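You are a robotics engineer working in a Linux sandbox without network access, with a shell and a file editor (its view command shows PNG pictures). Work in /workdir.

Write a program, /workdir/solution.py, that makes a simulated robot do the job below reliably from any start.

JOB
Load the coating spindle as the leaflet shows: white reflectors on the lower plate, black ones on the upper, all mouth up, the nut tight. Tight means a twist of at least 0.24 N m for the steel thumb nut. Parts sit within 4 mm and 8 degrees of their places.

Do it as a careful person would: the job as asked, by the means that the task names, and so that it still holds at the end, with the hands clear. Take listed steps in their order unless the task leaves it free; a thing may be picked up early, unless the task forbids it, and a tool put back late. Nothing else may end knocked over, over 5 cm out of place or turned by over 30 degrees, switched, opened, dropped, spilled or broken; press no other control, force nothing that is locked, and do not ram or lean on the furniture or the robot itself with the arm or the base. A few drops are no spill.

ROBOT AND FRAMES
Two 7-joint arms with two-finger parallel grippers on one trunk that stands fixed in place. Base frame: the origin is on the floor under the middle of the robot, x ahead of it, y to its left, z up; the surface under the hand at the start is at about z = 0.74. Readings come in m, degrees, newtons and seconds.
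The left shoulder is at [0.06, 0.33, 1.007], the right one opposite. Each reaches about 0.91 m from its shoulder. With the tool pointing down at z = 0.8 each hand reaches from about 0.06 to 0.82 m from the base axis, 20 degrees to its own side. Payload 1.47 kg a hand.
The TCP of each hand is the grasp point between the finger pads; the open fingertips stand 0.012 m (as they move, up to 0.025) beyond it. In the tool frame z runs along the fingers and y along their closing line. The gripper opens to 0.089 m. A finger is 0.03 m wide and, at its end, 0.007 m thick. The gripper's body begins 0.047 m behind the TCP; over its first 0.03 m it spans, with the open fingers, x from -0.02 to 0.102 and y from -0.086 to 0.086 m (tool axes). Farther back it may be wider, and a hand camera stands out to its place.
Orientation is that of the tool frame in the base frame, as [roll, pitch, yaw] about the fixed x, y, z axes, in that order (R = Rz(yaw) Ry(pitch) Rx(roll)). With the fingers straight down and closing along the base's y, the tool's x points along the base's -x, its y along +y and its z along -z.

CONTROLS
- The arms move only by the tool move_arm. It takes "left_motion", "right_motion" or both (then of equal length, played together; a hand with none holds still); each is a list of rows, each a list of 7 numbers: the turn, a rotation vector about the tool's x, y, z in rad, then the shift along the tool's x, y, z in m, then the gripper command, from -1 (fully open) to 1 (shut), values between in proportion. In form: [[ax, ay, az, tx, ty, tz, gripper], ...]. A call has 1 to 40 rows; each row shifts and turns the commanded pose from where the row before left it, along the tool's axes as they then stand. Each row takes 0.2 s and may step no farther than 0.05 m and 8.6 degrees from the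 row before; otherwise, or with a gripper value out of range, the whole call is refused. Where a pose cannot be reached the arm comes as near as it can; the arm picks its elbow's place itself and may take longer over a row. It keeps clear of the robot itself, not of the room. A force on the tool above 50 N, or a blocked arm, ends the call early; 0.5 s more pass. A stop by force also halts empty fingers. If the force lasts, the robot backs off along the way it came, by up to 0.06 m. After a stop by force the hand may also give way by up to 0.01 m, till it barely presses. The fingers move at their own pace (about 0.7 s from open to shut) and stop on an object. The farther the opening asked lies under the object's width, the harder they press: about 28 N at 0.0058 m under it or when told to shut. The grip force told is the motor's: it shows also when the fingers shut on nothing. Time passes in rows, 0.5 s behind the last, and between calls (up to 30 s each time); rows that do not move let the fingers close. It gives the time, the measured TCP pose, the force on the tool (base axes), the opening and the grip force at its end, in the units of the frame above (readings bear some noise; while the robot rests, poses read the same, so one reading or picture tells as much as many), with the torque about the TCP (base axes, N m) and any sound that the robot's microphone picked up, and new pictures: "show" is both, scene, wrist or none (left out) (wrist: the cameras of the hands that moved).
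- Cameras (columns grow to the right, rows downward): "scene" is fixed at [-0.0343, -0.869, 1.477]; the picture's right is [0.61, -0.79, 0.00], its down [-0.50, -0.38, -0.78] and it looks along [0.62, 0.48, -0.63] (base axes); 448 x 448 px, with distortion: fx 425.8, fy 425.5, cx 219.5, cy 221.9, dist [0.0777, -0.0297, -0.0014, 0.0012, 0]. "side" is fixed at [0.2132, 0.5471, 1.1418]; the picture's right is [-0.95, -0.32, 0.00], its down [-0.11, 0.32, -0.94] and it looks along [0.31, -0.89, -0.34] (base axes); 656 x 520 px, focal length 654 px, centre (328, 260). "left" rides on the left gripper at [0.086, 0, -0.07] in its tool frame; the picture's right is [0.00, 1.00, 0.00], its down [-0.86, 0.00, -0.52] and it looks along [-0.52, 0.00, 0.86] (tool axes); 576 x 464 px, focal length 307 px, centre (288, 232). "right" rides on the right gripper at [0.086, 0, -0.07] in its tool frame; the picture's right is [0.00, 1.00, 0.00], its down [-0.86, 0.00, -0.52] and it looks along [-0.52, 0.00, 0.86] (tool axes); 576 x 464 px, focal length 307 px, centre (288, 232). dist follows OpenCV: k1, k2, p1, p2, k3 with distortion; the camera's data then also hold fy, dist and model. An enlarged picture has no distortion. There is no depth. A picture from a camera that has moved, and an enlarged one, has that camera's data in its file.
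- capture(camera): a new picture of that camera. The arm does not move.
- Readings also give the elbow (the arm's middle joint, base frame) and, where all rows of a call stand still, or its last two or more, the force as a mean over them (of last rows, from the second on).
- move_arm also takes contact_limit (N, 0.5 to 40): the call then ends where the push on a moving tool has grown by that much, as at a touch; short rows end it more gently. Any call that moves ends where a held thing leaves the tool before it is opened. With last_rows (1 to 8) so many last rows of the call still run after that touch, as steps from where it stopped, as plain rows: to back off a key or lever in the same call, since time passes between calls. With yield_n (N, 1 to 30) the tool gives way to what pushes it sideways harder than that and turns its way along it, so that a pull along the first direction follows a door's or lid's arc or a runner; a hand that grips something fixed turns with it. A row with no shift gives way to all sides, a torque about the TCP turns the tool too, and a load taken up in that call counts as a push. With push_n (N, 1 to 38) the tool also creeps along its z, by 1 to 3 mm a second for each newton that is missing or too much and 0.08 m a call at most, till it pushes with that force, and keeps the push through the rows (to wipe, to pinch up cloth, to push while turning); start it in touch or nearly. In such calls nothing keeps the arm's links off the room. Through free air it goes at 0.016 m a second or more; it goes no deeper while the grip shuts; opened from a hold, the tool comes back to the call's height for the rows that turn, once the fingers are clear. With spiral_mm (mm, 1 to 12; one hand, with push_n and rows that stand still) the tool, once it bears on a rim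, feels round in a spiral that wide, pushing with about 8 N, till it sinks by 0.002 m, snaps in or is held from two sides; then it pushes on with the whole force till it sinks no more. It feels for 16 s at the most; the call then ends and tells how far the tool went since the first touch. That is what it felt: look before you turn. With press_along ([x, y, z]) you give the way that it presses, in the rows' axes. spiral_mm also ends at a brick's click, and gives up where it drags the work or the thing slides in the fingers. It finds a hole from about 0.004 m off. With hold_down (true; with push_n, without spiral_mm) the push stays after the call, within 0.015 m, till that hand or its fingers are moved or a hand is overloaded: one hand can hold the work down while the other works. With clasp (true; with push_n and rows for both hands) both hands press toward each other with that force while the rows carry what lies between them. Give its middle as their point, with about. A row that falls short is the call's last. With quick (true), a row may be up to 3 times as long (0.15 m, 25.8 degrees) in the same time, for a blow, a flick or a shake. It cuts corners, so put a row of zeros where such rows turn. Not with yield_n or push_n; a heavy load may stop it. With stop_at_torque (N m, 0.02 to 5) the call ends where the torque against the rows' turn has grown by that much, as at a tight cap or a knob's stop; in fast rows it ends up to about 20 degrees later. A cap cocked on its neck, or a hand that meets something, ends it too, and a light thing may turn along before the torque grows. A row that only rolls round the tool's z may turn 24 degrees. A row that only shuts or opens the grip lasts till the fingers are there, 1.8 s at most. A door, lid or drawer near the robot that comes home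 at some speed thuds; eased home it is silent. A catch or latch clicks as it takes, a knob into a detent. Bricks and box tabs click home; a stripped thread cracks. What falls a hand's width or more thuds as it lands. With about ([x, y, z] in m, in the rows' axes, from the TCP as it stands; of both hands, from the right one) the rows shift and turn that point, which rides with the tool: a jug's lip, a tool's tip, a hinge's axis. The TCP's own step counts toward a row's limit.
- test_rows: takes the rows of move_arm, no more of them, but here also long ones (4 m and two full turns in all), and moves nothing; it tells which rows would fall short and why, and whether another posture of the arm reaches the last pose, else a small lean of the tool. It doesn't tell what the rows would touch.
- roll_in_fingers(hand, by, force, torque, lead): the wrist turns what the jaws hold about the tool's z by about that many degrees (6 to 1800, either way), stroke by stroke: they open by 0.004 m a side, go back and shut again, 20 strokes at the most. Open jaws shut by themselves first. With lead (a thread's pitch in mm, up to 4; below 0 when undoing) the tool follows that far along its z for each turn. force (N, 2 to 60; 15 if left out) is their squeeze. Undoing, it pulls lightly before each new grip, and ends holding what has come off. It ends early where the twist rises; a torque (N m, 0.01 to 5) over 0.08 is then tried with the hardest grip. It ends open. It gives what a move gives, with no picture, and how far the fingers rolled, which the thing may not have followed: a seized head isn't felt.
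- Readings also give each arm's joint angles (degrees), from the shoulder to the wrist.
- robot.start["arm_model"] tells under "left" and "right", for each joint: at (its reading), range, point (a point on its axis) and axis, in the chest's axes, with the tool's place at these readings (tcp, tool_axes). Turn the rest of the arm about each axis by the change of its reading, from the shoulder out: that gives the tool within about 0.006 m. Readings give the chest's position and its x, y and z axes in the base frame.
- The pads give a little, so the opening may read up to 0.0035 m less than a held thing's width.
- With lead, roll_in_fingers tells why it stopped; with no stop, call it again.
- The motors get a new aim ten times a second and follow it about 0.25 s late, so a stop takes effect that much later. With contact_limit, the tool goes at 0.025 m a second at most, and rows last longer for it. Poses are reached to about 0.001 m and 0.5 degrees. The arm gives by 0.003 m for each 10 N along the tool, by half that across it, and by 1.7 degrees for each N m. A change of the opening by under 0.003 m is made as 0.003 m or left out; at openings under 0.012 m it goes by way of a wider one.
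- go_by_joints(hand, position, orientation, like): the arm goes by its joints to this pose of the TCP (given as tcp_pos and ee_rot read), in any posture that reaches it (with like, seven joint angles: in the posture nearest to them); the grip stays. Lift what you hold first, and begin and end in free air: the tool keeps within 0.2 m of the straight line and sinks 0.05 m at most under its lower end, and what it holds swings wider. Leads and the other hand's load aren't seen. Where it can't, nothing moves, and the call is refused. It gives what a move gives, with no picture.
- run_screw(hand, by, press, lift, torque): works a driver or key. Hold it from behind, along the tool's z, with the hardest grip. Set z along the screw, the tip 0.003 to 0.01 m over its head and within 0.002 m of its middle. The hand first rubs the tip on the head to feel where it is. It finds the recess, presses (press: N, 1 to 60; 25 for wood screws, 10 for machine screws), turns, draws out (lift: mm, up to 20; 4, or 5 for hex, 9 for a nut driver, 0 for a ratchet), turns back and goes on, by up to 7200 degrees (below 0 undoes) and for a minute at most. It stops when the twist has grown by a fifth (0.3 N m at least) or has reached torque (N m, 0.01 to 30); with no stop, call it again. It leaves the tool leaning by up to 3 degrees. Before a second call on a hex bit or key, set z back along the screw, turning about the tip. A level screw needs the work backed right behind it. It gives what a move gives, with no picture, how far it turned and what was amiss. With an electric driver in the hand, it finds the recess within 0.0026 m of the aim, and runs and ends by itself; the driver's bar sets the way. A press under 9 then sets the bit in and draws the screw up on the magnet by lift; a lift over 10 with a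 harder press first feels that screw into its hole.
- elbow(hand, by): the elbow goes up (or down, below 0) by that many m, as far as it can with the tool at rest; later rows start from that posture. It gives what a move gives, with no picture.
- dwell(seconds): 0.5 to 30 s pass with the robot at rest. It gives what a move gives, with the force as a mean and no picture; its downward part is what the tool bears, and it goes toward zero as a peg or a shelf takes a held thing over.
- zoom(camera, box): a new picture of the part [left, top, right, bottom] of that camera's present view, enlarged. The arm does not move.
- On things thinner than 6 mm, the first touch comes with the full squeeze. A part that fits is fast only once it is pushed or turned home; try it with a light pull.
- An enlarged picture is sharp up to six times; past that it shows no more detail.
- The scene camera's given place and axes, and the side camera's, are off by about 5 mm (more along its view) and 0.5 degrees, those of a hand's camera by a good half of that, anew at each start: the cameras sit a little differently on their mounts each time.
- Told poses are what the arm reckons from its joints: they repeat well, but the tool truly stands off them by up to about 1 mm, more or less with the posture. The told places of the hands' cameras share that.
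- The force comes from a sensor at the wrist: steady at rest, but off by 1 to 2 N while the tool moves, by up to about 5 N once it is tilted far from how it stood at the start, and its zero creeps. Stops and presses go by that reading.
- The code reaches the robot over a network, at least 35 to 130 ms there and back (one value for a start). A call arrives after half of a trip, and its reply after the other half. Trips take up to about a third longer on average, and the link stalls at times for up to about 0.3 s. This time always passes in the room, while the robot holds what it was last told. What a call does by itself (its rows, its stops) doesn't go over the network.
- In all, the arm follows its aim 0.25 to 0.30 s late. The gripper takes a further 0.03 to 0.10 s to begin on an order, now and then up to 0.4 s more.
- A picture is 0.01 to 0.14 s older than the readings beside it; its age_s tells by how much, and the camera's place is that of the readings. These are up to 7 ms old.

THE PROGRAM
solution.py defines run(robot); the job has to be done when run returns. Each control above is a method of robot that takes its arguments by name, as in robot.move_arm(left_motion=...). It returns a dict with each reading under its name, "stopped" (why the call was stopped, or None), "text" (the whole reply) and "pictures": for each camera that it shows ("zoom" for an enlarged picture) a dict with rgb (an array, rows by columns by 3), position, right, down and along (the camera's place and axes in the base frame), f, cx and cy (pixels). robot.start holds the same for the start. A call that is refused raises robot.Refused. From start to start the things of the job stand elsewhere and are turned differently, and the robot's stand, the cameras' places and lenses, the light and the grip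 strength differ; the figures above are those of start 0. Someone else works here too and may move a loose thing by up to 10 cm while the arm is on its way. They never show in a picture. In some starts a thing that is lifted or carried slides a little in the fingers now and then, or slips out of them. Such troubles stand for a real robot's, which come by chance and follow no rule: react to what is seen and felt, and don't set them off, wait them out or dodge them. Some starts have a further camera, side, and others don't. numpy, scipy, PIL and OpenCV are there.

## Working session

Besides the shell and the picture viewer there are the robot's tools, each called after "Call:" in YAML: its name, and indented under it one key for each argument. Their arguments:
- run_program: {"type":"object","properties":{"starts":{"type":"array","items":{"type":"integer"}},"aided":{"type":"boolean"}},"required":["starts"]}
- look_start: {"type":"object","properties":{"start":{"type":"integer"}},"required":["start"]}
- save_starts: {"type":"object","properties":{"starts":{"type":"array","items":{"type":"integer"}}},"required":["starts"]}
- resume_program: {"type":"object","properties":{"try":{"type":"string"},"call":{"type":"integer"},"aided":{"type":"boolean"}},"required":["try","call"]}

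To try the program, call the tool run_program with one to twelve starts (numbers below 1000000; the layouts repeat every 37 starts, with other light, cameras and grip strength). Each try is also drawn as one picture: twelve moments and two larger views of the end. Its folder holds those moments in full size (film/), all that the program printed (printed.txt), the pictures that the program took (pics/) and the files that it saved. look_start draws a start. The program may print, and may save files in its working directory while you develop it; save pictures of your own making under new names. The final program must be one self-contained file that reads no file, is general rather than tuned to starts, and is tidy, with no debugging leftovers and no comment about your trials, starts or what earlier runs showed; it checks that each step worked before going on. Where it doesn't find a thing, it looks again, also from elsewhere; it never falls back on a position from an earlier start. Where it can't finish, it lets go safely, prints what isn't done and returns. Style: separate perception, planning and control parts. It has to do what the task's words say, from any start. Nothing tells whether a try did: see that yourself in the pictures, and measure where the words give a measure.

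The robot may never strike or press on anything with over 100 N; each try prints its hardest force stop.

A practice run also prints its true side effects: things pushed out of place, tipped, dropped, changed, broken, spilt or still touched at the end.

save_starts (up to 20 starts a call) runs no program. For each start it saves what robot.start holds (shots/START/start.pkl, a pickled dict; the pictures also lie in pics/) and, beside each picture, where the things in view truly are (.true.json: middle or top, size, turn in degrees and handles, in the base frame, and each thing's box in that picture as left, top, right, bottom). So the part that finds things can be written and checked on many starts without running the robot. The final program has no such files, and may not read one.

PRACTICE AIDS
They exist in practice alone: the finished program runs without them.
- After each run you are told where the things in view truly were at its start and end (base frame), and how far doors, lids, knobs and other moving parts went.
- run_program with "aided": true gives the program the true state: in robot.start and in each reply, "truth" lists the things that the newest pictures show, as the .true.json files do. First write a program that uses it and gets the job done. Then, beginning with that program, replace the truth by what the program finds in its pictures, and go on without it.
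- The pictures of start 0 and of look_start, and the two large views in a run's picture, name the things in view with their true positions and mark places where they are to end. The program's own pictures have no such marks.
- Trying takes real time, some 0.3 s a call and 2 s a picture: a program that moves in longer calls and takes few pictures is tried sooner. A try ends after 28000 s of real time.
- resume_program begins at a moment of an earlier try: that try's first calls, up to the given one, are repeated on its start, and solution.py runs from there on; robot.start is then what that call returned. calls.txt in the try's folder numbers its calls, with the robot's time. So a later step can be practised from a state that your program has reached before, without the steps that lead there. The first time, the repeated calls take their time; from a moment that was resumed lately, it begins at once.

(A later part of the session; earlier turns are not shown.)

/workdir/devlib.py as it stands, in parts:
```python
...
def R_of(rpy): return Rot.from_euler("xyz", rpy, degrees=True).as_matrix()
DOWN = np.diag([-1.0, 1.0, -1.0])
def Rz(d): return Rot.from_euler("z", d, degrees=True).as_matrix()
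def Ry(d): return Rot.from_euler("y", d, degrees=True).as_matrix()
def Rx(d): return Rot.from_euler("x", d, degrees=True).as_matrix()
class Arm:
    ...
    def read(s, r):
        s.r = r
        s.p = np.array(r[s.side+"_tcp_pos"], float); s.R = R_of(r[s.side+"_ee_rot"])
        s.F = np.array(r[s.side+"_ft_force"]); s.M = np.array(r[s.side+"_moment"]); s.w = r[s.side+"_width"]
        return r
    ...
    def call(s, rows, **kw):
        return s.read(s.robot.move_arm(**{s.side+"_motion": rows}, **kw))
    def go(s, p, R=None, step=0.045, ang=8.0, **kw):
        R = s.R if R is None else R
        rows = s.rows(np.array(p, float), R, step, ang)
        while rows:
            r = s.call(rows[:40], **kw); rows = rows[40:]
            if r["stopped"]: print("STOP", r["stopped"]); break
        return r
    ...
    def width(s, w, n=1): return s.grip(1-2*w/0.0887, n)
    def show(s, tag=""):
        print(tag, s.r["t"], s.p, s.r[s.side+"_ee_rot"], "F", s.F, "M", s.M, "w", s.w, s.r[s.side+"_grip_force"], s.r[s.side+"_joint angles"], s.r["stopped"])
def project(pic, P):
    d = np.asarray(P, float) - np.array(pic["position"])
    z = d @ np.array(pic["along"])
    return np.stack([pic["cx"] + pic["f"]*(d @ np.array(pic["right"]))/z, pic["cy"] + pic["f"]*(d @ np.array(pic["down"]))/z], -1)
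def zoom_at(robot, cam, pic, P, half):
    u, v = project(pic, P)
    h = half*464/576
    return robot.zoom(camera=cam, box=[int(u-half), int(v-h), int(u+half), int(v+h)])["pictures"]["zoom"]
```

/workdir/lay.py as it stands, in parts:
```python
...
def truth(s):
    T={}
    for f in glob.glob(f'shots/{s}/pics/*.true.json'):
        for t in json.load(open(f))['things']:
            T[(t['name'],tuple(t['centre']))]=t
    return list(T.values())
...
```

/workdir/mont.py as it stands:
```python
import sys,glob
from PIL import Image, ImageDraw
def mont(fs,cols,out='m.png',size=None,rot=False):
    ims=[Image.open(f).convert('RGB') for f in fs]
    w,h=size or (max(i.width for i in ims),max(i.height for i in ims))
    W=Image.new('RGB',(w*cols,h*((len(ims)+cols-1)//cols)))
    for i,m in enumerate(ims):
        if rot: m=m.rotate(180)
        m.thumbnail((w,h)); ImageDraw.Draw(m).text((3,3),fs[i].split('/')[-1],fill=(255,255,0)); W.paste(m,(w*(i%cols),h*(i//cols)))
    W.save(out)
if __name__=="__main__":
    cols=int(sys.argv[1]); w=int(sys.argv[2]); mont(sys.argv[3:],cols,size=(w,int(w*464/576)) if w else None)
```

View /workdir/m1.png

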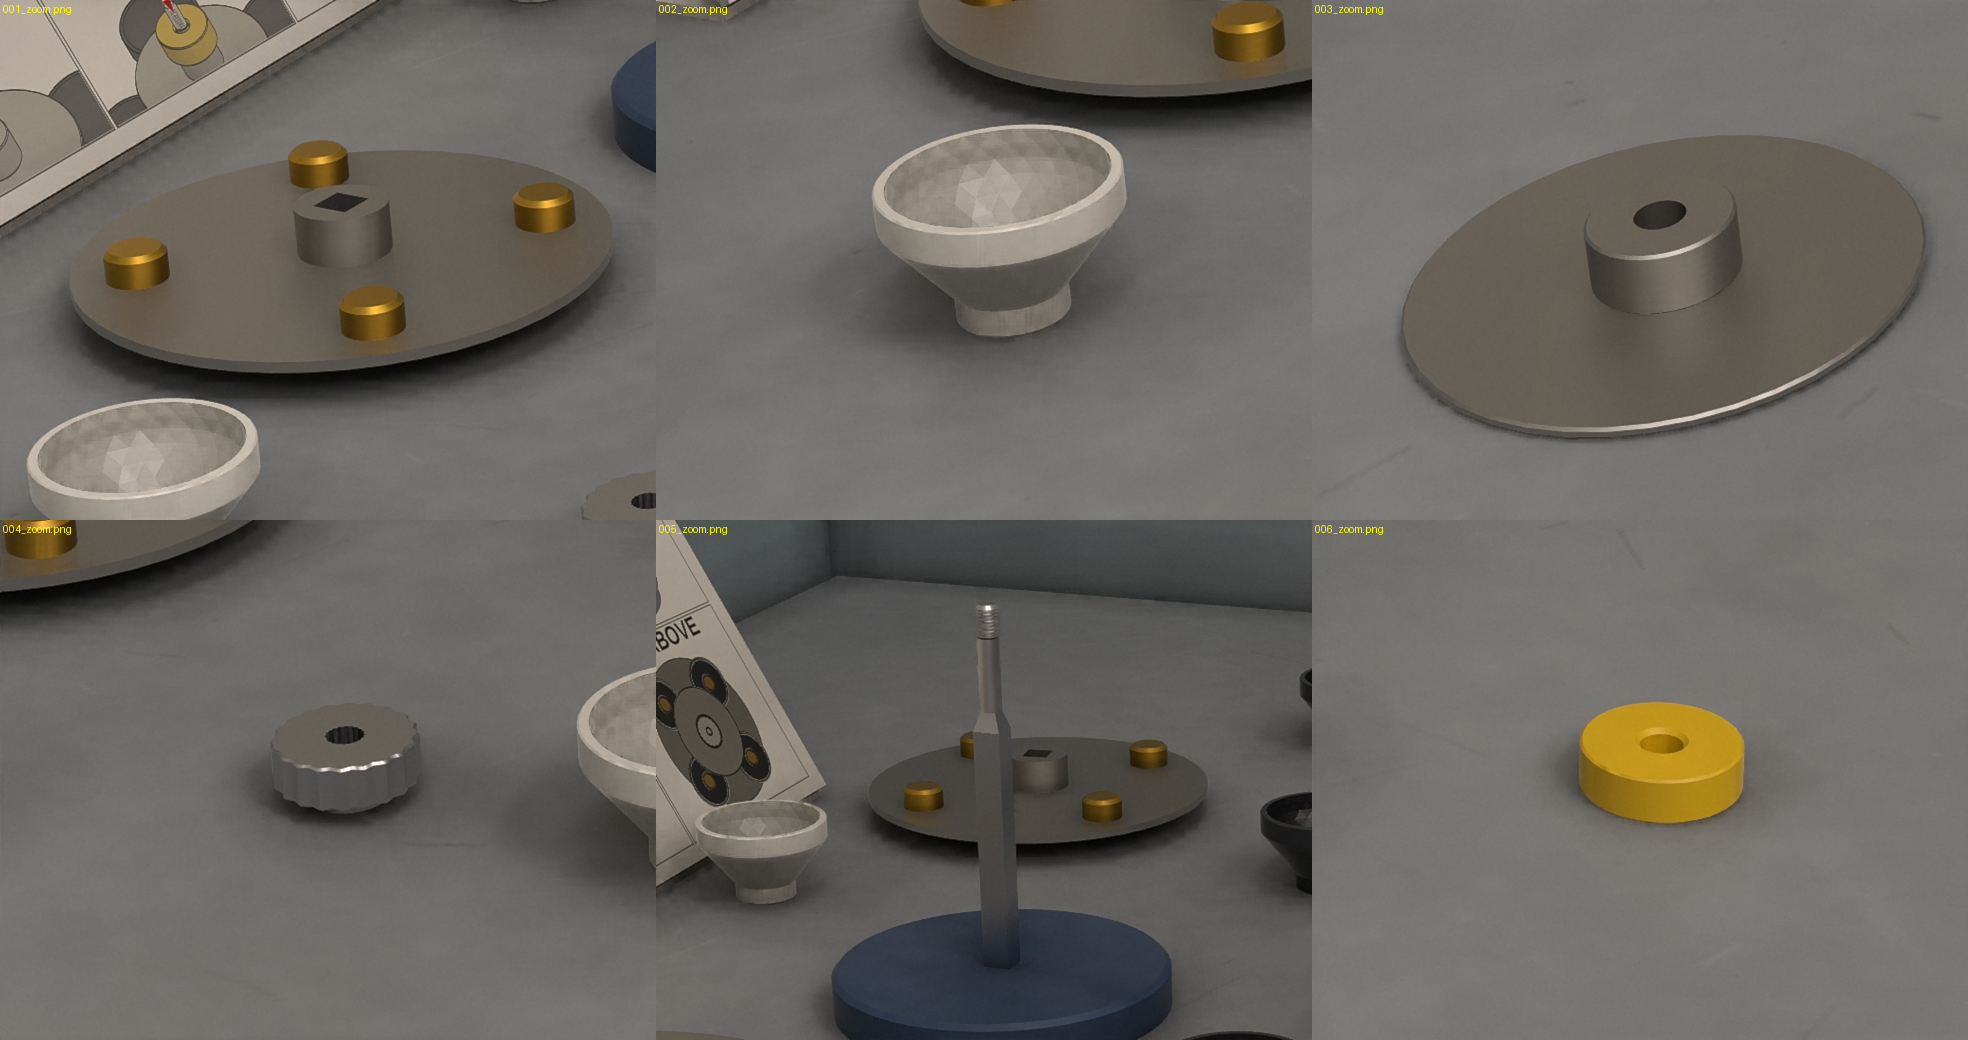

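View /workdir/m.png

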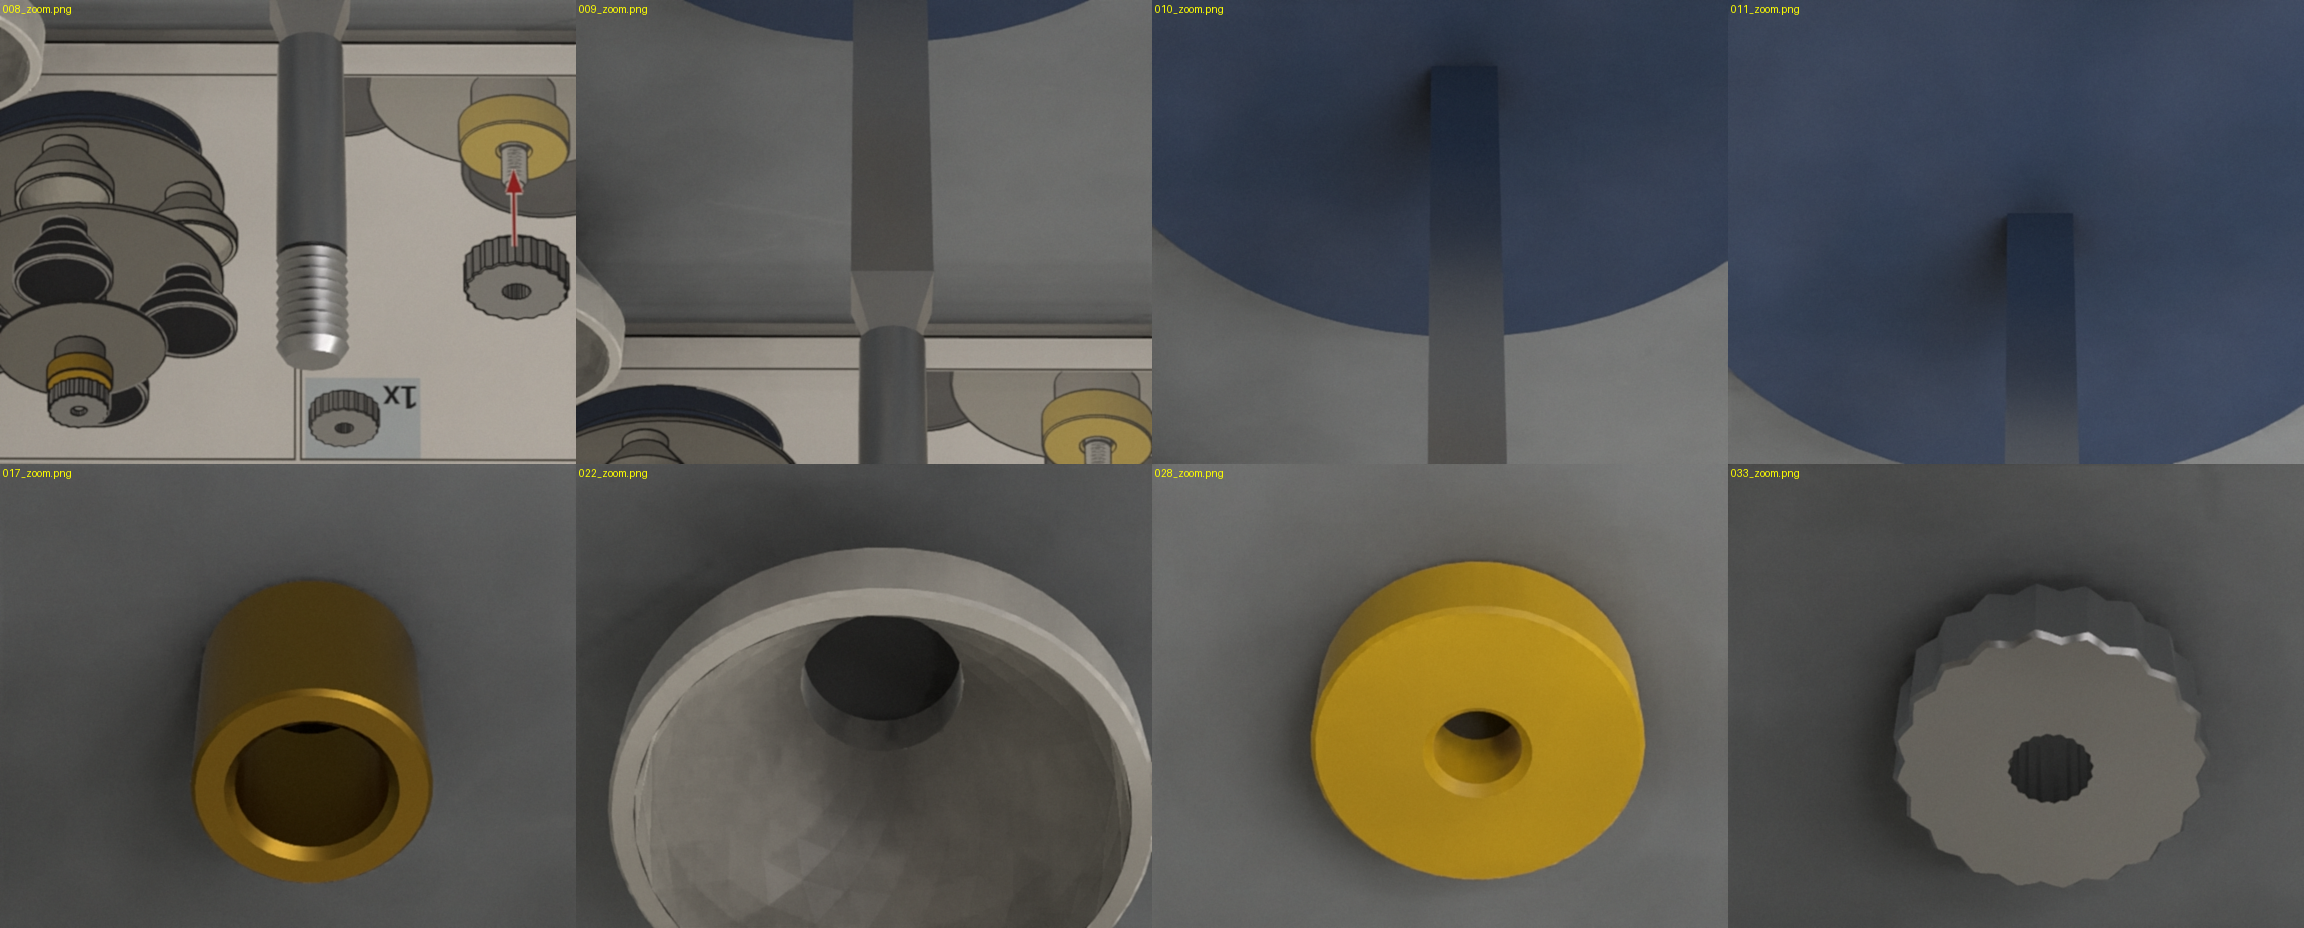

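```bash
cd /workdir
cat > body.py <<'EOF'
def run(robot):
    a = Arm(robot, "right"); b = Arm(robot, "left")
    side = robot.start["pictures"]["side"]
    b.go([0.3,0.5,1.2])
    a.go([0.45,-0.2,0.92], Rz(90)@DOWN); a.show()
    print(a.r["text"])
    for yaw in (0,):
        pass
    a.go([0.45,-0.15,0.90], Rz(199)@DOWN); a.show()
    a.width(0.026)
    zoom_at(robot, "side", side, a.p+[0,0,0.09], 170)
    zoom_at(robot, "side", side, a.p+[0,0,0.0], 70)
    robot.capture(camera="right")
    a.go([0.45,-0.15,0.90], Rz(109)@DOWN); a.show()
    zoom_at(robot, "side", side, a.p+[0,0,0.09], 170)
    zoom_at(robot, "side", side, a.p+[0,0,0.0], 70)
    a.width(0.06)
    zoom_at(robot, "side", side, a.p+[0,0,0.03], 110)
    a.width(0.0887)
    zoom_at(robot, "side", side, a.p+[0,0,0.03], 110)
    print(a.r["text"])
EOF
cat devlib.py body.py > solution.py
python3 - <<'EOF'
from lay import *
from collections import defaultdict
A=defaultdict(list)
for s in range(37):
    for t in truth(s):
        x,y=t['centre'][:2]
        A[t['name']].append((np.hypot(x-.06,y+.33),np.hypot(x-.06,y-.33),s,x,y))
for k,v in A.items():
    v=np.array(v); print(k,'R>0.70:',(v[:,0]>0.70).sum(),'of',len(v),' both>0.70',(v[:,:2].min(1)>0.70).sum(), 'minR',v[:,0].min().round(2))
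    print('   ',' '.join(f"s{int(r[2])}({r[3]:.2f},{r[4]:.2f}|{r[0]:.2f},{r[1]:.2f})" for r in v[np.argsort(-v[:,0])][:6]))
EOF
```

```text
tier plate R>0.70: 21 of 74  both>0.70 20 minR 0.6
    s12(0.80,-0.04|0.79,0.82) s0(0.74,-0.61|0.74,1.16) s23(0.70,-0.66|0.73,1.18) s32(0.67,0.06|0.73,0.67) s16(0.70,-0.66|0.72,1.18) s36(0.74,-0.56|0.72,1.12)
brass spacer R>0.70: 7 of 74  both>0.70 7 minR 0.27
    s22(0.78,-0.48|0.74,1.08) s17(0.78,-0.38|0.72,1.01) s35(0.78,-0.31|0.72,0.96) s16(0.77,-0.41|0.72,1.03) s25(0.77,-0.40|0.71,1.02) s18(0.77,-0.34|0.71,0.97)
white raw reflector R>0.70: 18 of 148  both>0.70 17 minR 0.28
    s1(0.89,-0.06|0.87,0.91) s20(0.86,-0.02|0.86,0.87) s6(0.85,-0.01|0.85,0.86) s15(0.88,-0.12|0.85,0.93) s9(0.88,-0.14|0.84,0.94) s22(0.86,-0.07|0.84,0.89)
black raw reflector R>0.70: 16 of 148  both>0.70 16 minR 0.3
    s20(0.82,-0.67|0.83,1.26) s25(0.82,-0.67|0.83,1.25) s27(0.73,-0.79|0.81,1.30) s29(0.75,-0.68|0.77,1.22) s18(0.72,-0.69|0.76,1.22) s6(0.66,-0.78|0.75,1.26)
shield disc R>0.70: 3 of 37  both>0.70 2 minR 0.41
    s8(0.77,0.02|0.79,0.78) s19(0.73,0.02|0.76,0.74) s13(0.70,0.04|0.74,0.70) s23(0.61,0.08|0.69,0.60) s4(0.69,-0.05|0.69,0.74) s0(0.61,0.07|0.68,0.61)
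lot ring R>0.70: 8 of 37  both>0.70 6 minR 0.26
    s17(0.83,-0.03|0.83,0.85) s34(0.78,-0.02|0.79,0.80) s35(0.74,0.03|0.77,0.74) s27(0.77,-0.08|0.75,0.82) s7(0.76,-0.09|0.74,0.81) s30(0.71,-0.02|0.73,0.74)
steel thumb nut R>0.70: 20 of 37  both>0.70 18 minR 0.35
    s35(0.88,-0.05|0.86,0.90) s7(0.87,-0.10|0.84,0.92) s31(0.88,-0.17|0.83,0.96) s14(0.86,-0.12|0.83,0.92) s21(0.85,-0.14|0.82,0.92) s23(0.80,-0.02|0.80,0.82)
coating spindle R>0.70: 0 of 31  both>0.70 0 minR 0.55
    s0(0.66,-0.39|0.60,0.94) s6(0.66,-0.39|0.60,0.94) s14(0.66,-0.39|0.60,0.94) s30(0.66,-0.39|0.60,0.94) s16(0.66,-0.34|0.60,0.90) s17(0.66,-0.34|0.60,0.90)
```

Call:
run_program:
  starts: [0]
  aided: true

```text
start 0: the program ran to its end; ended at 18 s after 14 calls; force stops 0; side effects: none; picture: runs/006_start0/film.png
truly, at the start (base frame, m): tier plate middle [0.728, -0.228, 0.753], turned -96.0 degrees; brass spacer middle [0.53, -0.454, 0.751], turned -132.0 degrees; white raw reflector middle [0.406, -0.455, 0.756], turned -72.0 degrees; white raw reflector middle [0.685, -0.071, 0.756], turned -52.0 degrees; white raw reflector middle [0.802, -0.47, 0.756], turned -178.0 degrees; white raw reflector middle [0.493, -0.115, 0.756], turned 1.0 degrees; tier plate middle [0.742, -0.607, 0.753], turned -82.0 degrees; brass spacer middle [0.516, -0.388, 0.751], turned 15.0 degrees; black raw reflector middle [0.643, -0.751, 0.756], turned -48.0 degrees; black raw reflector middle [0.46, -0.634, 0.756], turned 171.0 degrees; black raw reflector middle [0.532, -0.291, 0.756], turned -148.0 degrees; black raw reflector middle [0.59, -0.551, 0.756], turned 105.0 degrees; shield disc middle [0.61, 0.069, 0.747], turned -148.0 degrees; lot ring middle [0.384, -0.145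, 0.745], turned 75.0 degrees; steel thumb nut middle [0.577, -0.116, 0.747], turned 24.0 degrees; coating spindle middle [0.66, -0.39, 0.815], turned -90.0 degrees
truly, at the end (base frame, m): tier plate middle [0.728, -0.228, 0.753], turned -96.0 degrees; brass spacer middle [0.53, -0.454, 0.751], turned -132.0 degrees; white raw reflector middle [0.406, -0.455, 0.756], turned -72.0 degrees; white raw reflector middle [0.685, -0.071, 0.756], turned -52.0 degrees; white raw reflector middle [0.802, -0.47, 0.756], turned -178.0 degrees; white raw reflector middle [0.493, -0.115, 0.756], turned 1.0 degrees; tier plate middle [0.742, -0.607, 0.753], turned -82.0 degrees; brass spacer middle [0.516, -0.388, 0.751], turned 15.0 degrees; black raw reflector middle [0.643, -0.751, 0.756], turned -48.0 degrees; black raw reflector middle [0.46, -0.634, 0.756], turned 171.0 degrees; black raw reflector middle [0.532, -0.291, 0.756], turned -148.0 degrees; black raw reflector middle [0.59, -0.551, 0.756], turned 105.0 degrees; shield disc middle [0.61, 0.069, 0.747], turned -148.0 degrees; lot ring middle [0.384, -0.145, 0.745], turned 75.0 degrees; steel thumb nut middle [0.577, -0.116, 0.747], turned 24.0 degrees; coating spindle middle [0.66, -0.39, 0.815], turned -90.0 degrees
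 7.0 [ 0.4502 -0.2001  0.9209] [179.9, 0.0, -90.0] F [ 0.  -0.3  0.1] M [0.04 0.   0.  ] w 0.0887 0.0 [-36.2, -13.0, 52.6, 133.2, 12.6, 55.6, 98.5] None
t: 7.0
left_tcp_pos: [0.3007, 0.499, 1.2006]
left_ee_rot: [-180.0, 0.0, -179.9]
left_ft_force: [-0.1, -0.3, -0.2]
left_moment: [0.04, -0.03, 0.0]
left_width: 0.0887
left_grip_force: 0.1
left_joint angles: [48.4, -50.2, -36.8, 101.7, -31.4, 118.2, -173.3]
left_elbow: [-0.0482, 0.499, 1.227]
right_tcp_pos: [0.4502, -0.2001, 0.9209]
right_ee_rot: [179.9, 0.0, -90.0]
right_ft_force: [0.0, -0.3, 0.1]
right_moment: [0.04, 0.0, 0.0]
right_width: 0.0887
right_grip_force: 0.0
right_joint angles: [-36.2, -13.0, 52.6, 133.2, 12.6, 55.6, 98.5]
right_elbow: [0.057, -0.2759, 1.3001]
right joints allow a turn about the tool's z of: [110.0, -280.0]
chest position: [0.0001, -0.0, 1.0069]
chest axes: [[1.0, 0.0, 0.0], [0.0, 1.0, 0.0], [0.0, 0.0, 1.0]]
 10.4 [ 0.4503 -0.1499  0.8991] [179.8, -0.2, 19.2] F [-0.1 -0.1  0.1] M [ 0.01 -0.02  0.01] w 0.0887 0.1 [-21.1, -3.9, 45.5, 131.9, 3.4, 50.6, 3.0] None
 15.0 [ 0.4504 -0.1497  0.8994] [179.9, -0.1, -71.1] F [ 0.  -0.3  0.2] M [0.05 0.   0.  ] w 0.026 0.0 [-23.4, -3.7, 47.8, 131.6, 3.4, 51.1, 93.3] None
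t: 17.6
left_tcp_pos: [0.3008, 0.499, 1.2006]
left_ee_rot: [-180.0, 0.0, -179.9]
left_ft_force: [-0.1, -0.4, 0.0]
left_mean force: [-0.02, -0.3, -0.04]
left_moment: [0.05, -0.02, 0.01]
left_width: 0.0887
left_grip_force: 0.0
left_joint angles: [48.4, -50.2, -36.8, 101.6, -31.4, 118.2, -173.3]
left_elbow: [-0.0482, 0.499, 1.227]
right_tcp_pos: [0.4501, -0.1495, 0.8991]
right_ee_rot: [179.9, -0.1, -71.0]
right_ft_force: [-0.2, -0.2, 0.2]
right_mean force: [-0.12, -0.14, 0.16]
right_moment: [0.03, -0.02, 0.0]
right_width: 0.0887
right_grip_force: 0.0
right_joint angles: [-23.3, -3.8, 47.8, 131.6, 3.4, 51.1, 93.2]
right_elbow: [0.09, -0.3011, 1.3021]
right joints allow a turn about the tool's z of: [80.0, -270.0]
chest position: [0.0001, -0.0, 1.0069]
chest axes: [[1.0, 0.0, 0.0], [0.0, 1.0, 0.0], [0.0, 0.0, 1.0]]
```

```bash
cd /workdir; cat > ov.py <<'EOF'
import json,sys,glob,numpy as np,cv2
from devlib import *
def load(f):
    p=json.load(open(f.replace('.png','.json'))); p['rgb']=cv2.imread(f)[...,::-1].copy(); return p
EOF
python3 - <<'EOF'
from ov import *
fs=sorted(glob.glob('runs/006_start0/pics/*zoom.png')); print(fs)
poses=[([0.4503,-0.1499,0.8991],[179.8,-0.2,19.2])]*2+[([0.4504,-0.1497,0.8994],[179.9,-0.1,-71.1])]*4
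out=[]
for f,(p,r) in zip(fs,poses):
    pic=load(f); R=R_of(r); im=(255*(pic['rgb']/255)**0.6).astype(np.uint8)
    ax=0 if r[2]>0 else 1
    st=0.02
    for u in np.arange(-0.1,0.121,st):
        for z in np.arange(-0.2,0.041,st):
            q=np.zeros(3); q[ax]=u; q[2]=z
            uv=project(pic,np.array(p)+R@q)
            cv2.circle(im,tuple(uv.round().astype(int).tolist()),2,(255,0,0) if abs(u)<1e-6 or abs(z)<1e-6 else (0,255,0),-1)
    out.append(im)
cv2.imwrite('m.png',np.vstack([np.hstack(out[:3]),np.hstack(out[3:])])[...,::-1])
EOF
```

```text
['runs/006_start0/pics/006_zoom.png', 'runs/006_start0/pics/007_zoom.png', 'runs/006_start0/pics/011_zoom.png', 'runs/006_start0/pics/012_zoom.png', 'runs/006_start0/pics/014_zoom.png', 'runs/006_start0/pics/016_zoom.png']
```

View /workdir/m.png

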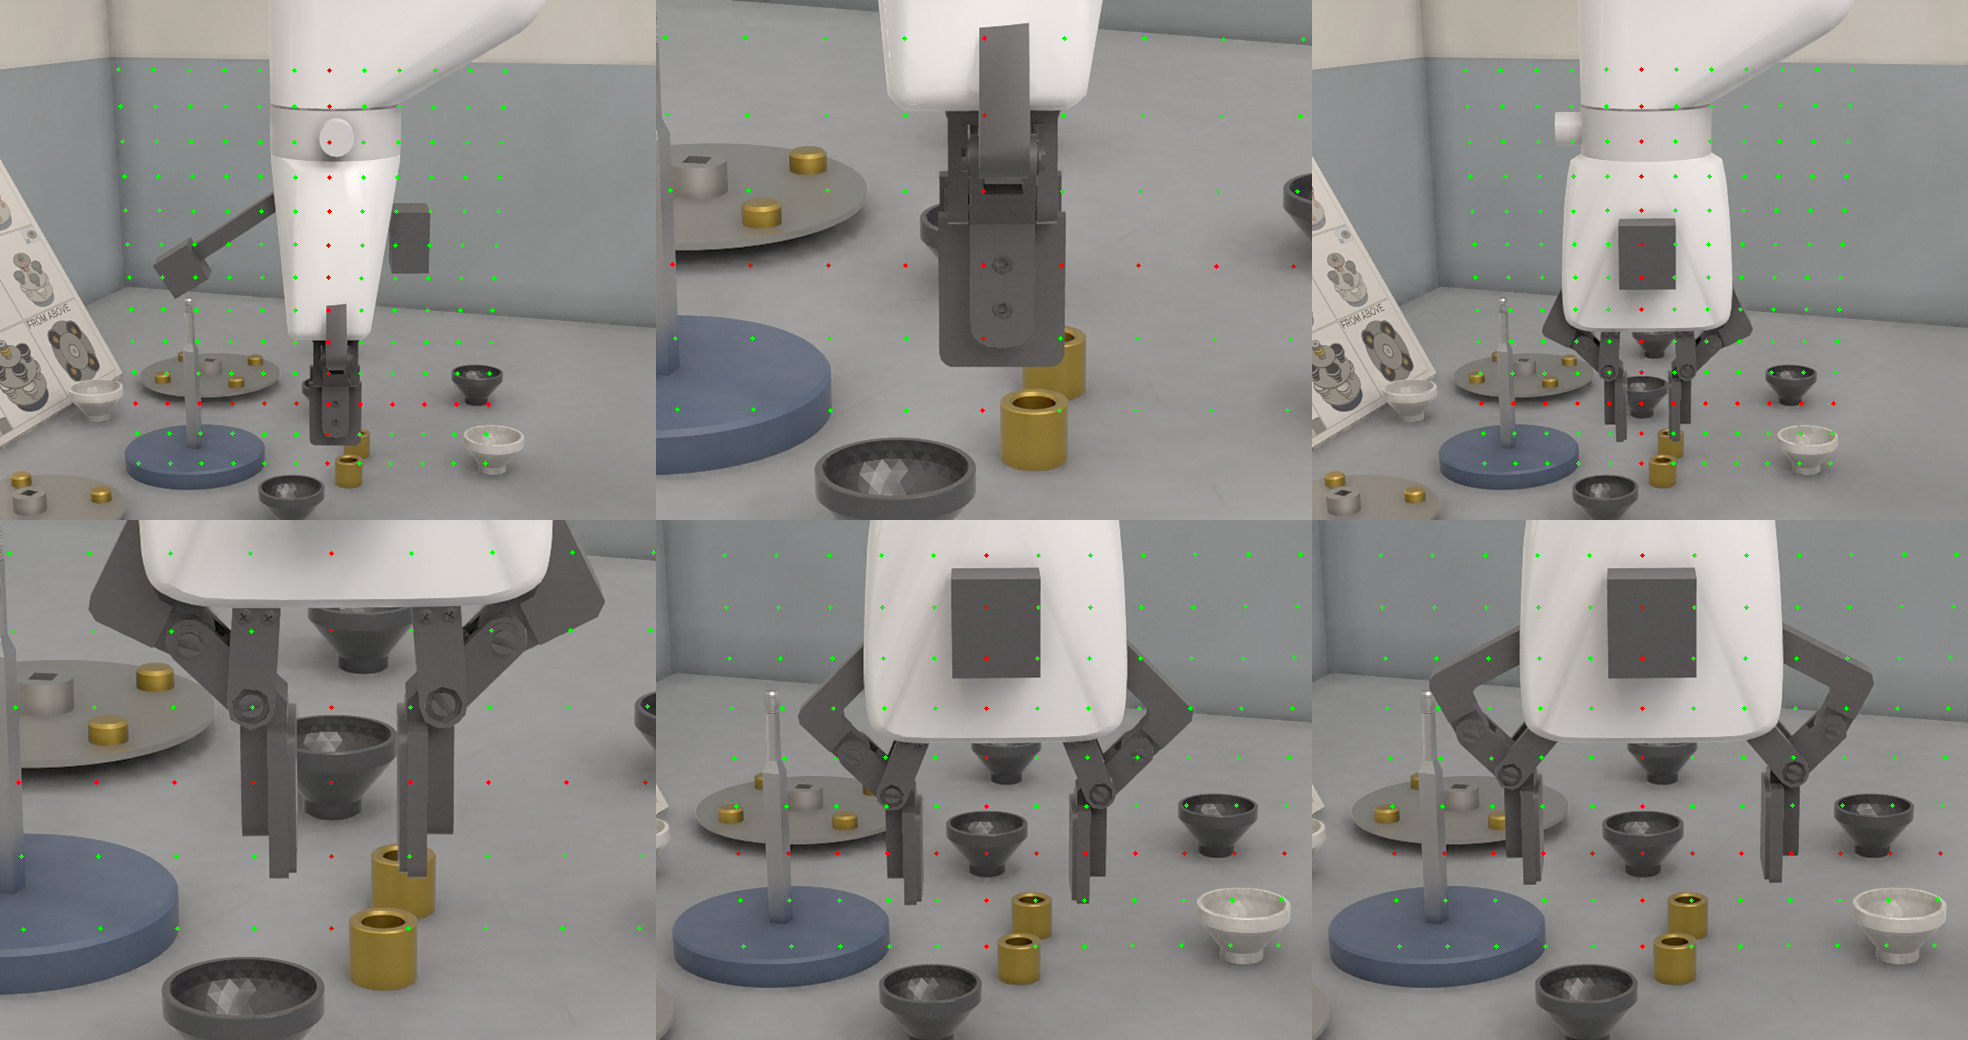

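```bash
cd /workdir
cat >> devlib.py <<'EOF'
def RT(h, t): return Rz(h) @ Ry(-t) @ Rx(180)
CAM = np.array([0.086, 0, -0.07]); ALONG = np.array([-0.5176, 0, 0.8556])
def hgo(a, p, h, t, **kw):
    if not hasattr(a, "h"): a.h, a.t = -180.0, 0.0
    p = np.array(p, float)
    n = int(max(1, np.ceil(np.linalg.norm(p-a.p)/0.045), np.ceil(np.hypot(h-a.h, t-a.t)/8)))
    rows = []; pc, Rc = a.p, a.R
    for i in range(1, n+1):
        s = i/n; pn = a.p + s*(p-a.p); Rn = RT(a.h+s*(h-a.h), a.t+s*(t-a.t))
        rows.append([*map(float, Rot.from_matrix(Rc.T@Rn).as_rotvec()), *map(float, Rc.T@(pn-pc)), a.g]); pc, Rc = pn, Rn
    a.h, a.t = h, t
    while rows:
        r = a.call(rows[:40], **kw); rows = rows[40:]
        if r["stopped"]: print("STOP", r["stopped"]); break
    return r
import pickle
def keep(store, tag, a, pic):
    store.append(dict(tag=tag, p=a.p.copy(), R=a.R.copy(), w=a.w, q=a.r[a.side+"_joint angles"], pic=pic))
EOF
cat > body.py <<'EOF'
def run(robot):
    a = Arm(robot, "right"); b = Arm(robot, "left"); S = []
    b.go([0.3,0.5,1.2])
    C = np.array([0.66,-0.39,0.76])
    for h, t, off in [(-130,0,0),(-90,30,0),(-60,0,0),(0,0,0),(0,30,0.03),(0,45,0.03),(60,0,0),(90,30,0),(130,0,0)]:
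        R = RT(h,t); d = R@ALONG; cz = 0.95 + (R@CAM)[2]
        cam = C - d*((cz-C[2])/-d[2]) * 1.0
        cam = C + (cam-C)*[0.6,0.6,1]
        r = hgo(a, cam - R@CAM, h, t, show="wrist"); a.show()
        keep(S, "cal", a, r["pictures"]["right"])
        keep(S, "cal_tip", a, zoom_at(robot, "right", r["pictures"]["right"], [0.66,-0.39,0.875], 60))
    hgo(a, [0.55,-0.4,0.97], 0, 30)
    for name, P, half in [("spacer",[0.53,-0.454,0.751],.022),("white",[0.406,-0.455,0.756],.04),("ring",[0.384,-0.145,0.745],.025),("nut",[0.577,-0.116,0.747],.025),("shield",[0.61,0.069,0.747],.06),("plate",[0.728,-0.228,0.753],.1),("black",[0.46,-0.634,0.756],.04)]:
        P = np.array(P)
        hgo(a, [a.p[0],a.p[1],0.95], a.h, a.t)
        h = 30 if name in("shield","nut") else 0
        for t, back in [(31,0.04),(0,0.0),(-12,0.03)]:
            if name in ("shield","plate") and t < 30: h = 20; back += 0.07
            p = P + [0,0,0.085] - Rz(h)@[back,0,0]
            if t == 31: hgo(a, [p[0],p[1],0.95], h, t)
            r = hgo(a, p, h, t, show="wrist"); a.show(name)
            pic = r["pictures"]["right"]
            px = pic["f"]*half/np.linalg.norm(P-pic["position"])
            keep(S, name, a, zoom_at(robot, "right", pic, P, max(48,px*1.15)))
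            if name == "plate": keep(S, "hub", a, zoom_at(robot, "right", pic, P+[0,0,0.008], 48))
        hgo(a, P+[-0.04,0,0.1], h, 30)
    pickle.dump(S, open("S.pkl","wb"))
EOF
cat devlib.py body.py > solution.py
```

```text
(no output)
```

Call:
run_program:
  starts: [0]

```text
start 0: the program crashed; ended at 47 s after 39 calls; force stops 0; side effects: none; picture: runs/007_start0/film.png
truly, at the start (base frame, m): tier plate middle [0.728, -0.228, 0.753], turned -96.0 degrees; brass spacer middle [0.53, -0.454, 0.751], turned -132.0 degrees; white raw reflector middle [0.406, -0.455, 0.756], turned -72.0 degrees; white raw reflector middle [0.685, -0.071, 0.756], turned -52.0 degrees; white raw reflector middle [0.802, -0.47, 0.756], turned -178.0 degrees; white raw reflector middle [0.493, -0.115, 0.756], turned 1.0 degrees; tier plate middle [0.742, -0.607, 0.753], turned -82.0 degrees; brass spacer middle [0.516, -0.388, 0.751], turned 15.0 degrees; black raw reflector middle [0.643, -0.751, 0.756], turned -48.0 degrees; black raw reflector middle [0.46, -0.634, 0.756], turned 171.0 degrees; black raw reflector middle [0.532, -0.291, 0.756], turned -148.0 degrees; black raw reflector middle [0.59, -0.551, 0.756], turned 105.0 degrees; shield disc middle [0.61, 0.069, 0.747], turned -148.0 degrees; lot ring middle [0.384, -0.145, 0.745], turned 75.0 degrees; steel thumb nut middle [0.577, -0.116, 0.747], turned 24.0 degrees; coating spindle middle [0.66, -0.39, 0.815], turned -90.0 degrees
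truly, at the end (base frame, m): tier plate middle [0.728, -0.228, 0.753], turned -96.0 degrees; brass spacer middle [0.53, -0.454, 0.751], turned -132.0 degrees; white raw reflector middle [0.406, -0.455, 0.756], turned -72.0 degrees; white raw reflector middle [0.685, -0.071, 0.756], turned -52.0 degrees; white raw reflector middle [0.802, -0.47, 0.756], turned -178.0 degrees; white raw reflector middle [0.493, -0.115, 0.756], turned 1.0 degrees; tier plate middle [0.742, -0.607, 0.753], turned -82.0 degrees; brass spacer middle [0.516, -0.388, 0.751], turned 15.0 degrees; black raw reflector middle [0.643, -0.751, 0.756], turned -48.0 degrees; black raw reflector middle [0.46, -0.634, 0.756], turned 171.0 degrees; black raw reflector middle [0.532, -0.291, 0.756], turned -148.0 degrees; black raw reflector middle [0.59, -0.551, 0.756], turned 105.0 degrees; shield disc middle [0.61, 0.069, 0.747], turned -148.0 degrees; lot ring middle [0.384, -0.145, 0.745], turned 75.0 degrees; steel thumb nut middle [0.577, -0.116, 0.747], turned 24.0 degrees; coating spindle middle [0.66, -0.39, 0.815], turned -90.0 degrees
129.9] F [-0.1 -0.1  0.2] M [ 0.   -0.02  0.01] w 0.0887 0.0 [-54.6, 59.5, 85.7, 81.2, -59.0, 90.9, -104.4] None
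spacer 31.8 [ 0.4901 -0.454   0.8361] [179.9, -30.9, 0.0] F [ 0.1 -0.3  0.2] M [ 0.05  0.03 -0.01] w 0.0887 0.0 [-109.0, 28.3, 77.4, 146.6, -84.1, 8.5, 42.5] None
spacer 33.2 [ 0.5298 -0.4541  0.8355] [-179.9, -0.1, 0.2] F [ 0.  -0.3  0. ] M [ 0.04 -0.01  0.  ] w 0.0887 0.0 [-81.9, 39.7, 73.8, 120.3, -46.7, 57.0, 17.3] None
spacer 35.1 [ 0.4994 -0.4544  0.8354] [179.8, 11.9, -0.1] F [-0.1  0.   0.2] M [ 0.   -0.03  0.01] w 0.0887 0.1 [-76.6, 39.5, 71.1, 115.4, -41.4, 70.3, 15.2] None
STOP stopped in row 2 (right hand): the arm was blocked (forearm on something outside); the commanded pose is now the measured one
STOP stopped in row 2 (right hand): the arm was blocked (forearm on something outside); the commanded pose is now the measured one
white 41.9 [ 0.4908 -0.4479  0.9374] [179.4, -30.3, 1.3] F [-0.1 -0.1  0.4] M [ 0.02  0.01 -0.02] w 0.0887 0.1 [-131.2, 41.7, 111.3, 147.3, -58.5, 31.2, 21.4] stopped in row 2 (right hand): the arm was blocked (forearm on something outside); the commanded pose is now the measured one
white 43.4 [ 0.4056 -0.4552  0.8407] [-179.9, 0.0, 0.2] F [ 0.2 -0.1  0.1] M [ 0.02  0.02 -0.01] w 0.0887 0.0 [-120.6, 35.4, 100.7, 144.9, -45.5, 52.7, 13.9] None
white 44.5 [ 0.3763 -0.4549  0.8411] [179.8, 12.0, -0.3] F [-0.1 -0.2  0.1] M [ 0.03 -0.02 -0.01] w 0.0887 0.1 [-115.1, 32.3, 98.4, 140.6, -38.7, 64.7, 11.7] None
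STOP stopped in row 4 (right hand): the arm was blocked (forearm on something outside); the commanded pose is now the measured one
Traceback (most recent call last):
  File "solution.py", line 81, in run
    hgo(a, [a.p[0],a.p[1],0.95], a.h, a.t)
    ~~~^^^^^^^^^^^^^^^^^^^^^^^^^^^^^^^^^^^
  File "solution.py", line 61, in hgo
    r = a.call(rows[:40], **kw); rows = rows[40:]
  File "solution.py", line 27, in call
    return s.read(s.robot.move_arm(**{s.side+"_motion": rows}, **kw))
                  ~~~~~~~~~~~~~~~~^^^^^^^^^^^^^^^^^^^^^^^^^^^^^^^^^^
Refused: row 1 steps farther than a row can; nothing moved
```

```bash
cd /workdir; cut -c1-200 runs/007_start0/printed.txt | head -12; cat > kin.py <<'EOF'
import numpy as np, pickle
from devlib import *
st=pickle.load(open('shots/0/start.pkl','rb')); m=st['arm_model']['right']
AX=np.array(m['axis']); AX/=np.linalg.norm(AX,axis=1)[:,None]; PT=np.array(m['point'])+[0,0,1.007]; Q0=np.radians(m['at'])
def fk(q):
    R=np.eye(3); t=np.zeros(3); A=[];P=[]
    for i in range(7):
        A.append(R@AX[i]); P.append(R@PT[i]+t)
        Ri=Rot.from_rotvec(AX[i]*(q[i]-Q0[i])).as_matrix()
        t=t+R@(PT[i]-Ri@PT[i]); R=R@Ri
    p=R@(np.array(m['tcp'])+[0,0,1.007])+t; A=np.array(A);P=np.array(P)
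    return p,R@np.array(m['tool_axes']).T,np.vstack([np.cross(A,p-P).T,A.T]),P
def track(q,p,R):
    for _ in range(5):
        p0,R0,J,_=fk(q); e=np.r_[p-p0,Rot.from_matrix(R@R0.T).as_rotvec()]
        q=q+np.linalg.pinv(J)@e
    return q
EOF
python3 - <<'EOF'
from kin import *
import re
L=[l for l in open('runs/007_start0/printed.txt')][:12]
rec=[]
for l in L:
    b=re.findall(r'\[([^\]]*)\]',l); f=lambda s:np.array(s.replace(',',' ').split(),float)
    rec.append((f(b[0]),f(b[1]),np.radians(f(b[-1]))))
for a,b in zip(rec,rec[1:]):
    q=a[2].copy()
    ha,hb=a[1][2],b[1][2]
    for s in np.linspace(0,1,30)[1:]:
        q=track(q,a[0]+s*(b[0]-a[0]),RT(ha+s*(hb-ha),-(a[1][1]+s*(b[1][1]-a[1][1]))))
    p,R,J,P=fk(b[2])
    print(np.degrees(q).round(),np.degrees(b[2]).round(),((p-b[0])*1000).round(1),P[3].round(2))
EOF
```

```text
 6.6 [ 0.654  -0.3969  0.9505] [-179.9, -0.1, -130.2] F [-0.1 -0.1 -0.1] M [ 0.02 -0.03 -0.01] w 0.0887 0.0 [-42.5, 34.7, 49.5, 84.2, -26.9, 73.5, 139.8] None
 8.8 [ 0.6597 -0.3544  0.9503] [179.9, -30.0, -90.0] F [-0.4 -0.2  0. ] M [ 0.02 -0.08  0.02] w 0.0887 0.0 [-23.0, 36.8, 45.3, 81.6, -53.6, 86.5, 119.5] None
 10.8 [ 0.6641 -0.397   0.9498] [-180.0, 0.1, -59.8] F [-0.1 -0.2  0. ] M [ 0.04 -0.01  0.  ] w 0.0887 0.0 [-46.1, 41.8, 59.0, 80.2, -35.7, 77.8, 73.5] None
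 13.9 [ 0.6692 -0.3902  0.9486] [-179.8, 0.0, 0.0] F [-0.1 -0.3  0. ] M [0.04 0.   0.  ] w 0.0887 0.0 [-48.3, 48.1, 67.8, 78.3, -43.9, 81.9, 17.9] None
 16.2 [ 0.625  -0.3897  0.9508] [-180.0, -29.9, 0.1] F [ 0.2 -0.2  0.1] M [ 0.03  0.02 -0.01] w 0.0887 0.1 [-87.1, 33.7, 85.5, 123.1, -56.9, 33.4, 31.7] None
 17.2 [ 0.6033 -0.3904  0.95  ] [179.6, -45.1, 0.1] F [ 0.3 -0.3 -0.2] M [0.05 0.01 0.01] w 0.0887 0.1 [-94.0, 17.2, 78.9, 133.2, -81.9, 1.6, 59.0] None
 20.4 [ 0.6648 -0.382   0.95  ] [-180.0, -0.2, 60.1] F [ 0.  -0.3  0.1] M [0.05 0.01 0.  ] w 0.0887 0.1 [-50.9, 52.5, 75.8, 79.4, -50.5, 85.3, -38.1] None
 22.3 [ 0.66   -0.424   0.9501] [179.7, -29.8, 90.4] F [0.1 0.2 0.4] M [-0.02  0.02  0.01] w 0.0887 0.1 [-61.4, 68.6, 86.0, 71.5, -39.2, 87.8, -80.2] None
 24.4 [ 0.6546 -0.3865  0.9495] [-179.9, -0.2, 129.9] F [-0.1 -0.1  0.2] M [ 0.   -0.02  0.01] w 0.0887 0.0 [-54.6, 59.5, 85.7, 81.2, -59.0, 90.9, -104.4] None
spacer 31.8 [ 0.4901 -0.454   0.8361] [179.9, -30.9, 0.0] F [ 0.1 -0.3  0.2] M [ 0.05  0.03 -0.01] w 0.0887 0.0 [-109.0, 28.3, 77.4, 146.6, -84.1, 8.5, 42.5] None
spacer 33.2 [ 0.5298 -0.4541  0.8355] [-179.9, -0.1, 0.2] F [ 0.  -0.3  0. ] M [ 0.04 -0.01  0.  ] w 0.0887 0.0 [-81.9, 39.7, 73.8, 120.3, -46.7, 57.0, 17.3] None
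spacer 35.1 [ 0.4994 -0.4544  0.8354] [179.8, 11.9, -0.1] F [-0.1  0.   0.2] M [ 0.   -0.03  0.01] w 0.0887 0.1 [-76.6, 39.5, 71.1, 115.4, -41.4, 70.3, 15.2] None
[-23.  37.  45.  82. -54.  86. 120.] [-23.  37.  45.  82. -54.  86. 120.] [0.1 0.3 0. ] [ 0.26 -0.38  1.22]
[-46.  42.  59.  80. -36.  78.  74.] [-46.  42.  59.  80. -36.  78.  74.] [ 0.3 -0.3 -0.2] [ 0.24 -0.45  1.21]
[-48.  48.  68.  78. -44.  82.  18.] [-48.  48.  68.  78. -44.  82.  18.] [-0.3  0.1 -0.3] [ 0.25 -0.47  1.19]
[-87.  34.  86. 123. -58.  34.  32.] [-87.  34.  86. 123. -57.  33.  32.] [-0.  -0.5 -0.1] [ 0.12 -0.49  1.25]
[-94.  17.  79. 133. -81.   1.  57.] [-94.  17.  79. 133. -82.   2.  59.] [ 0.1  0.8 -0.2] [ 0.1  -0.43  1.28]
[-51.  53.  76.  79. -51.  85. -38.] [-51.  53.  76.  79. -50.  85. -38.] [-0.2  0.4  0.5] [ 0.25 -0.48  1.18]
[-61.  70.  87.  71. -40.  89. -80.] [-61.  69.  86.  72. -39.  88. -80.] [-0.2  0.1 -0.4] [ 0.24 -0.55  1.11]
[ -55.   59.   85.   81.  -58.   90. -105.] [ -55.   60.   86.   81.  -59.   91. -104.] [0.2 0.9 0.2] [ 0.25 -0.51  1.15]
[-110.   32.   79.  146.  -86.   12.   43.] [-109.   28.   77.  147.  -84.    8.   42.] [0.2 0.3 0.2] [ 0.06 -0.49  1.26]
[-82.  41.  75. 120. -48.  58.  18.] [-82.  40.  74. 120. -47.  57.  17.] [-0.1 -0.5 -0.1] [ 0.14 -0.52  1.22]
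[-77.  40.  71. 115. -42.  71.  15.] [-77.  40.  71. 115. -41.  70.  15.] [ 0.2 -0.1  0.3] [ 0.15 -0.51  1.22]
```

```bash
cd /workdir
cat >> devlib.py <<'EOF'
_hgo = hgo
def hgo(a, p, h, t, **kw):
    r = _hgo(a, p, h, t)
    if abs(a.r[a.side+"_joint angles"][2]) > 6:
        q = a.r[a.side+"_joint angles"]; t0 = a.r["t"]
        a.read(a.robot.elbow(hand=a.side, by=0.2)); print("   elbow", q, a.r[a.side+"_joint angles"], round(a.r["t"]-t0,1), [l for l in a.r["text"].split("\n") if not l.startswith(("left_","right_","t:","chest","right joints"))])
        r = _hgo(a, p, h, t)
    if kw.get("show"): r = a.robot.capture(camera=a.side)
    return r
EOF
cat devlib.py body.py > solution.py
```

```text
(no output)
```

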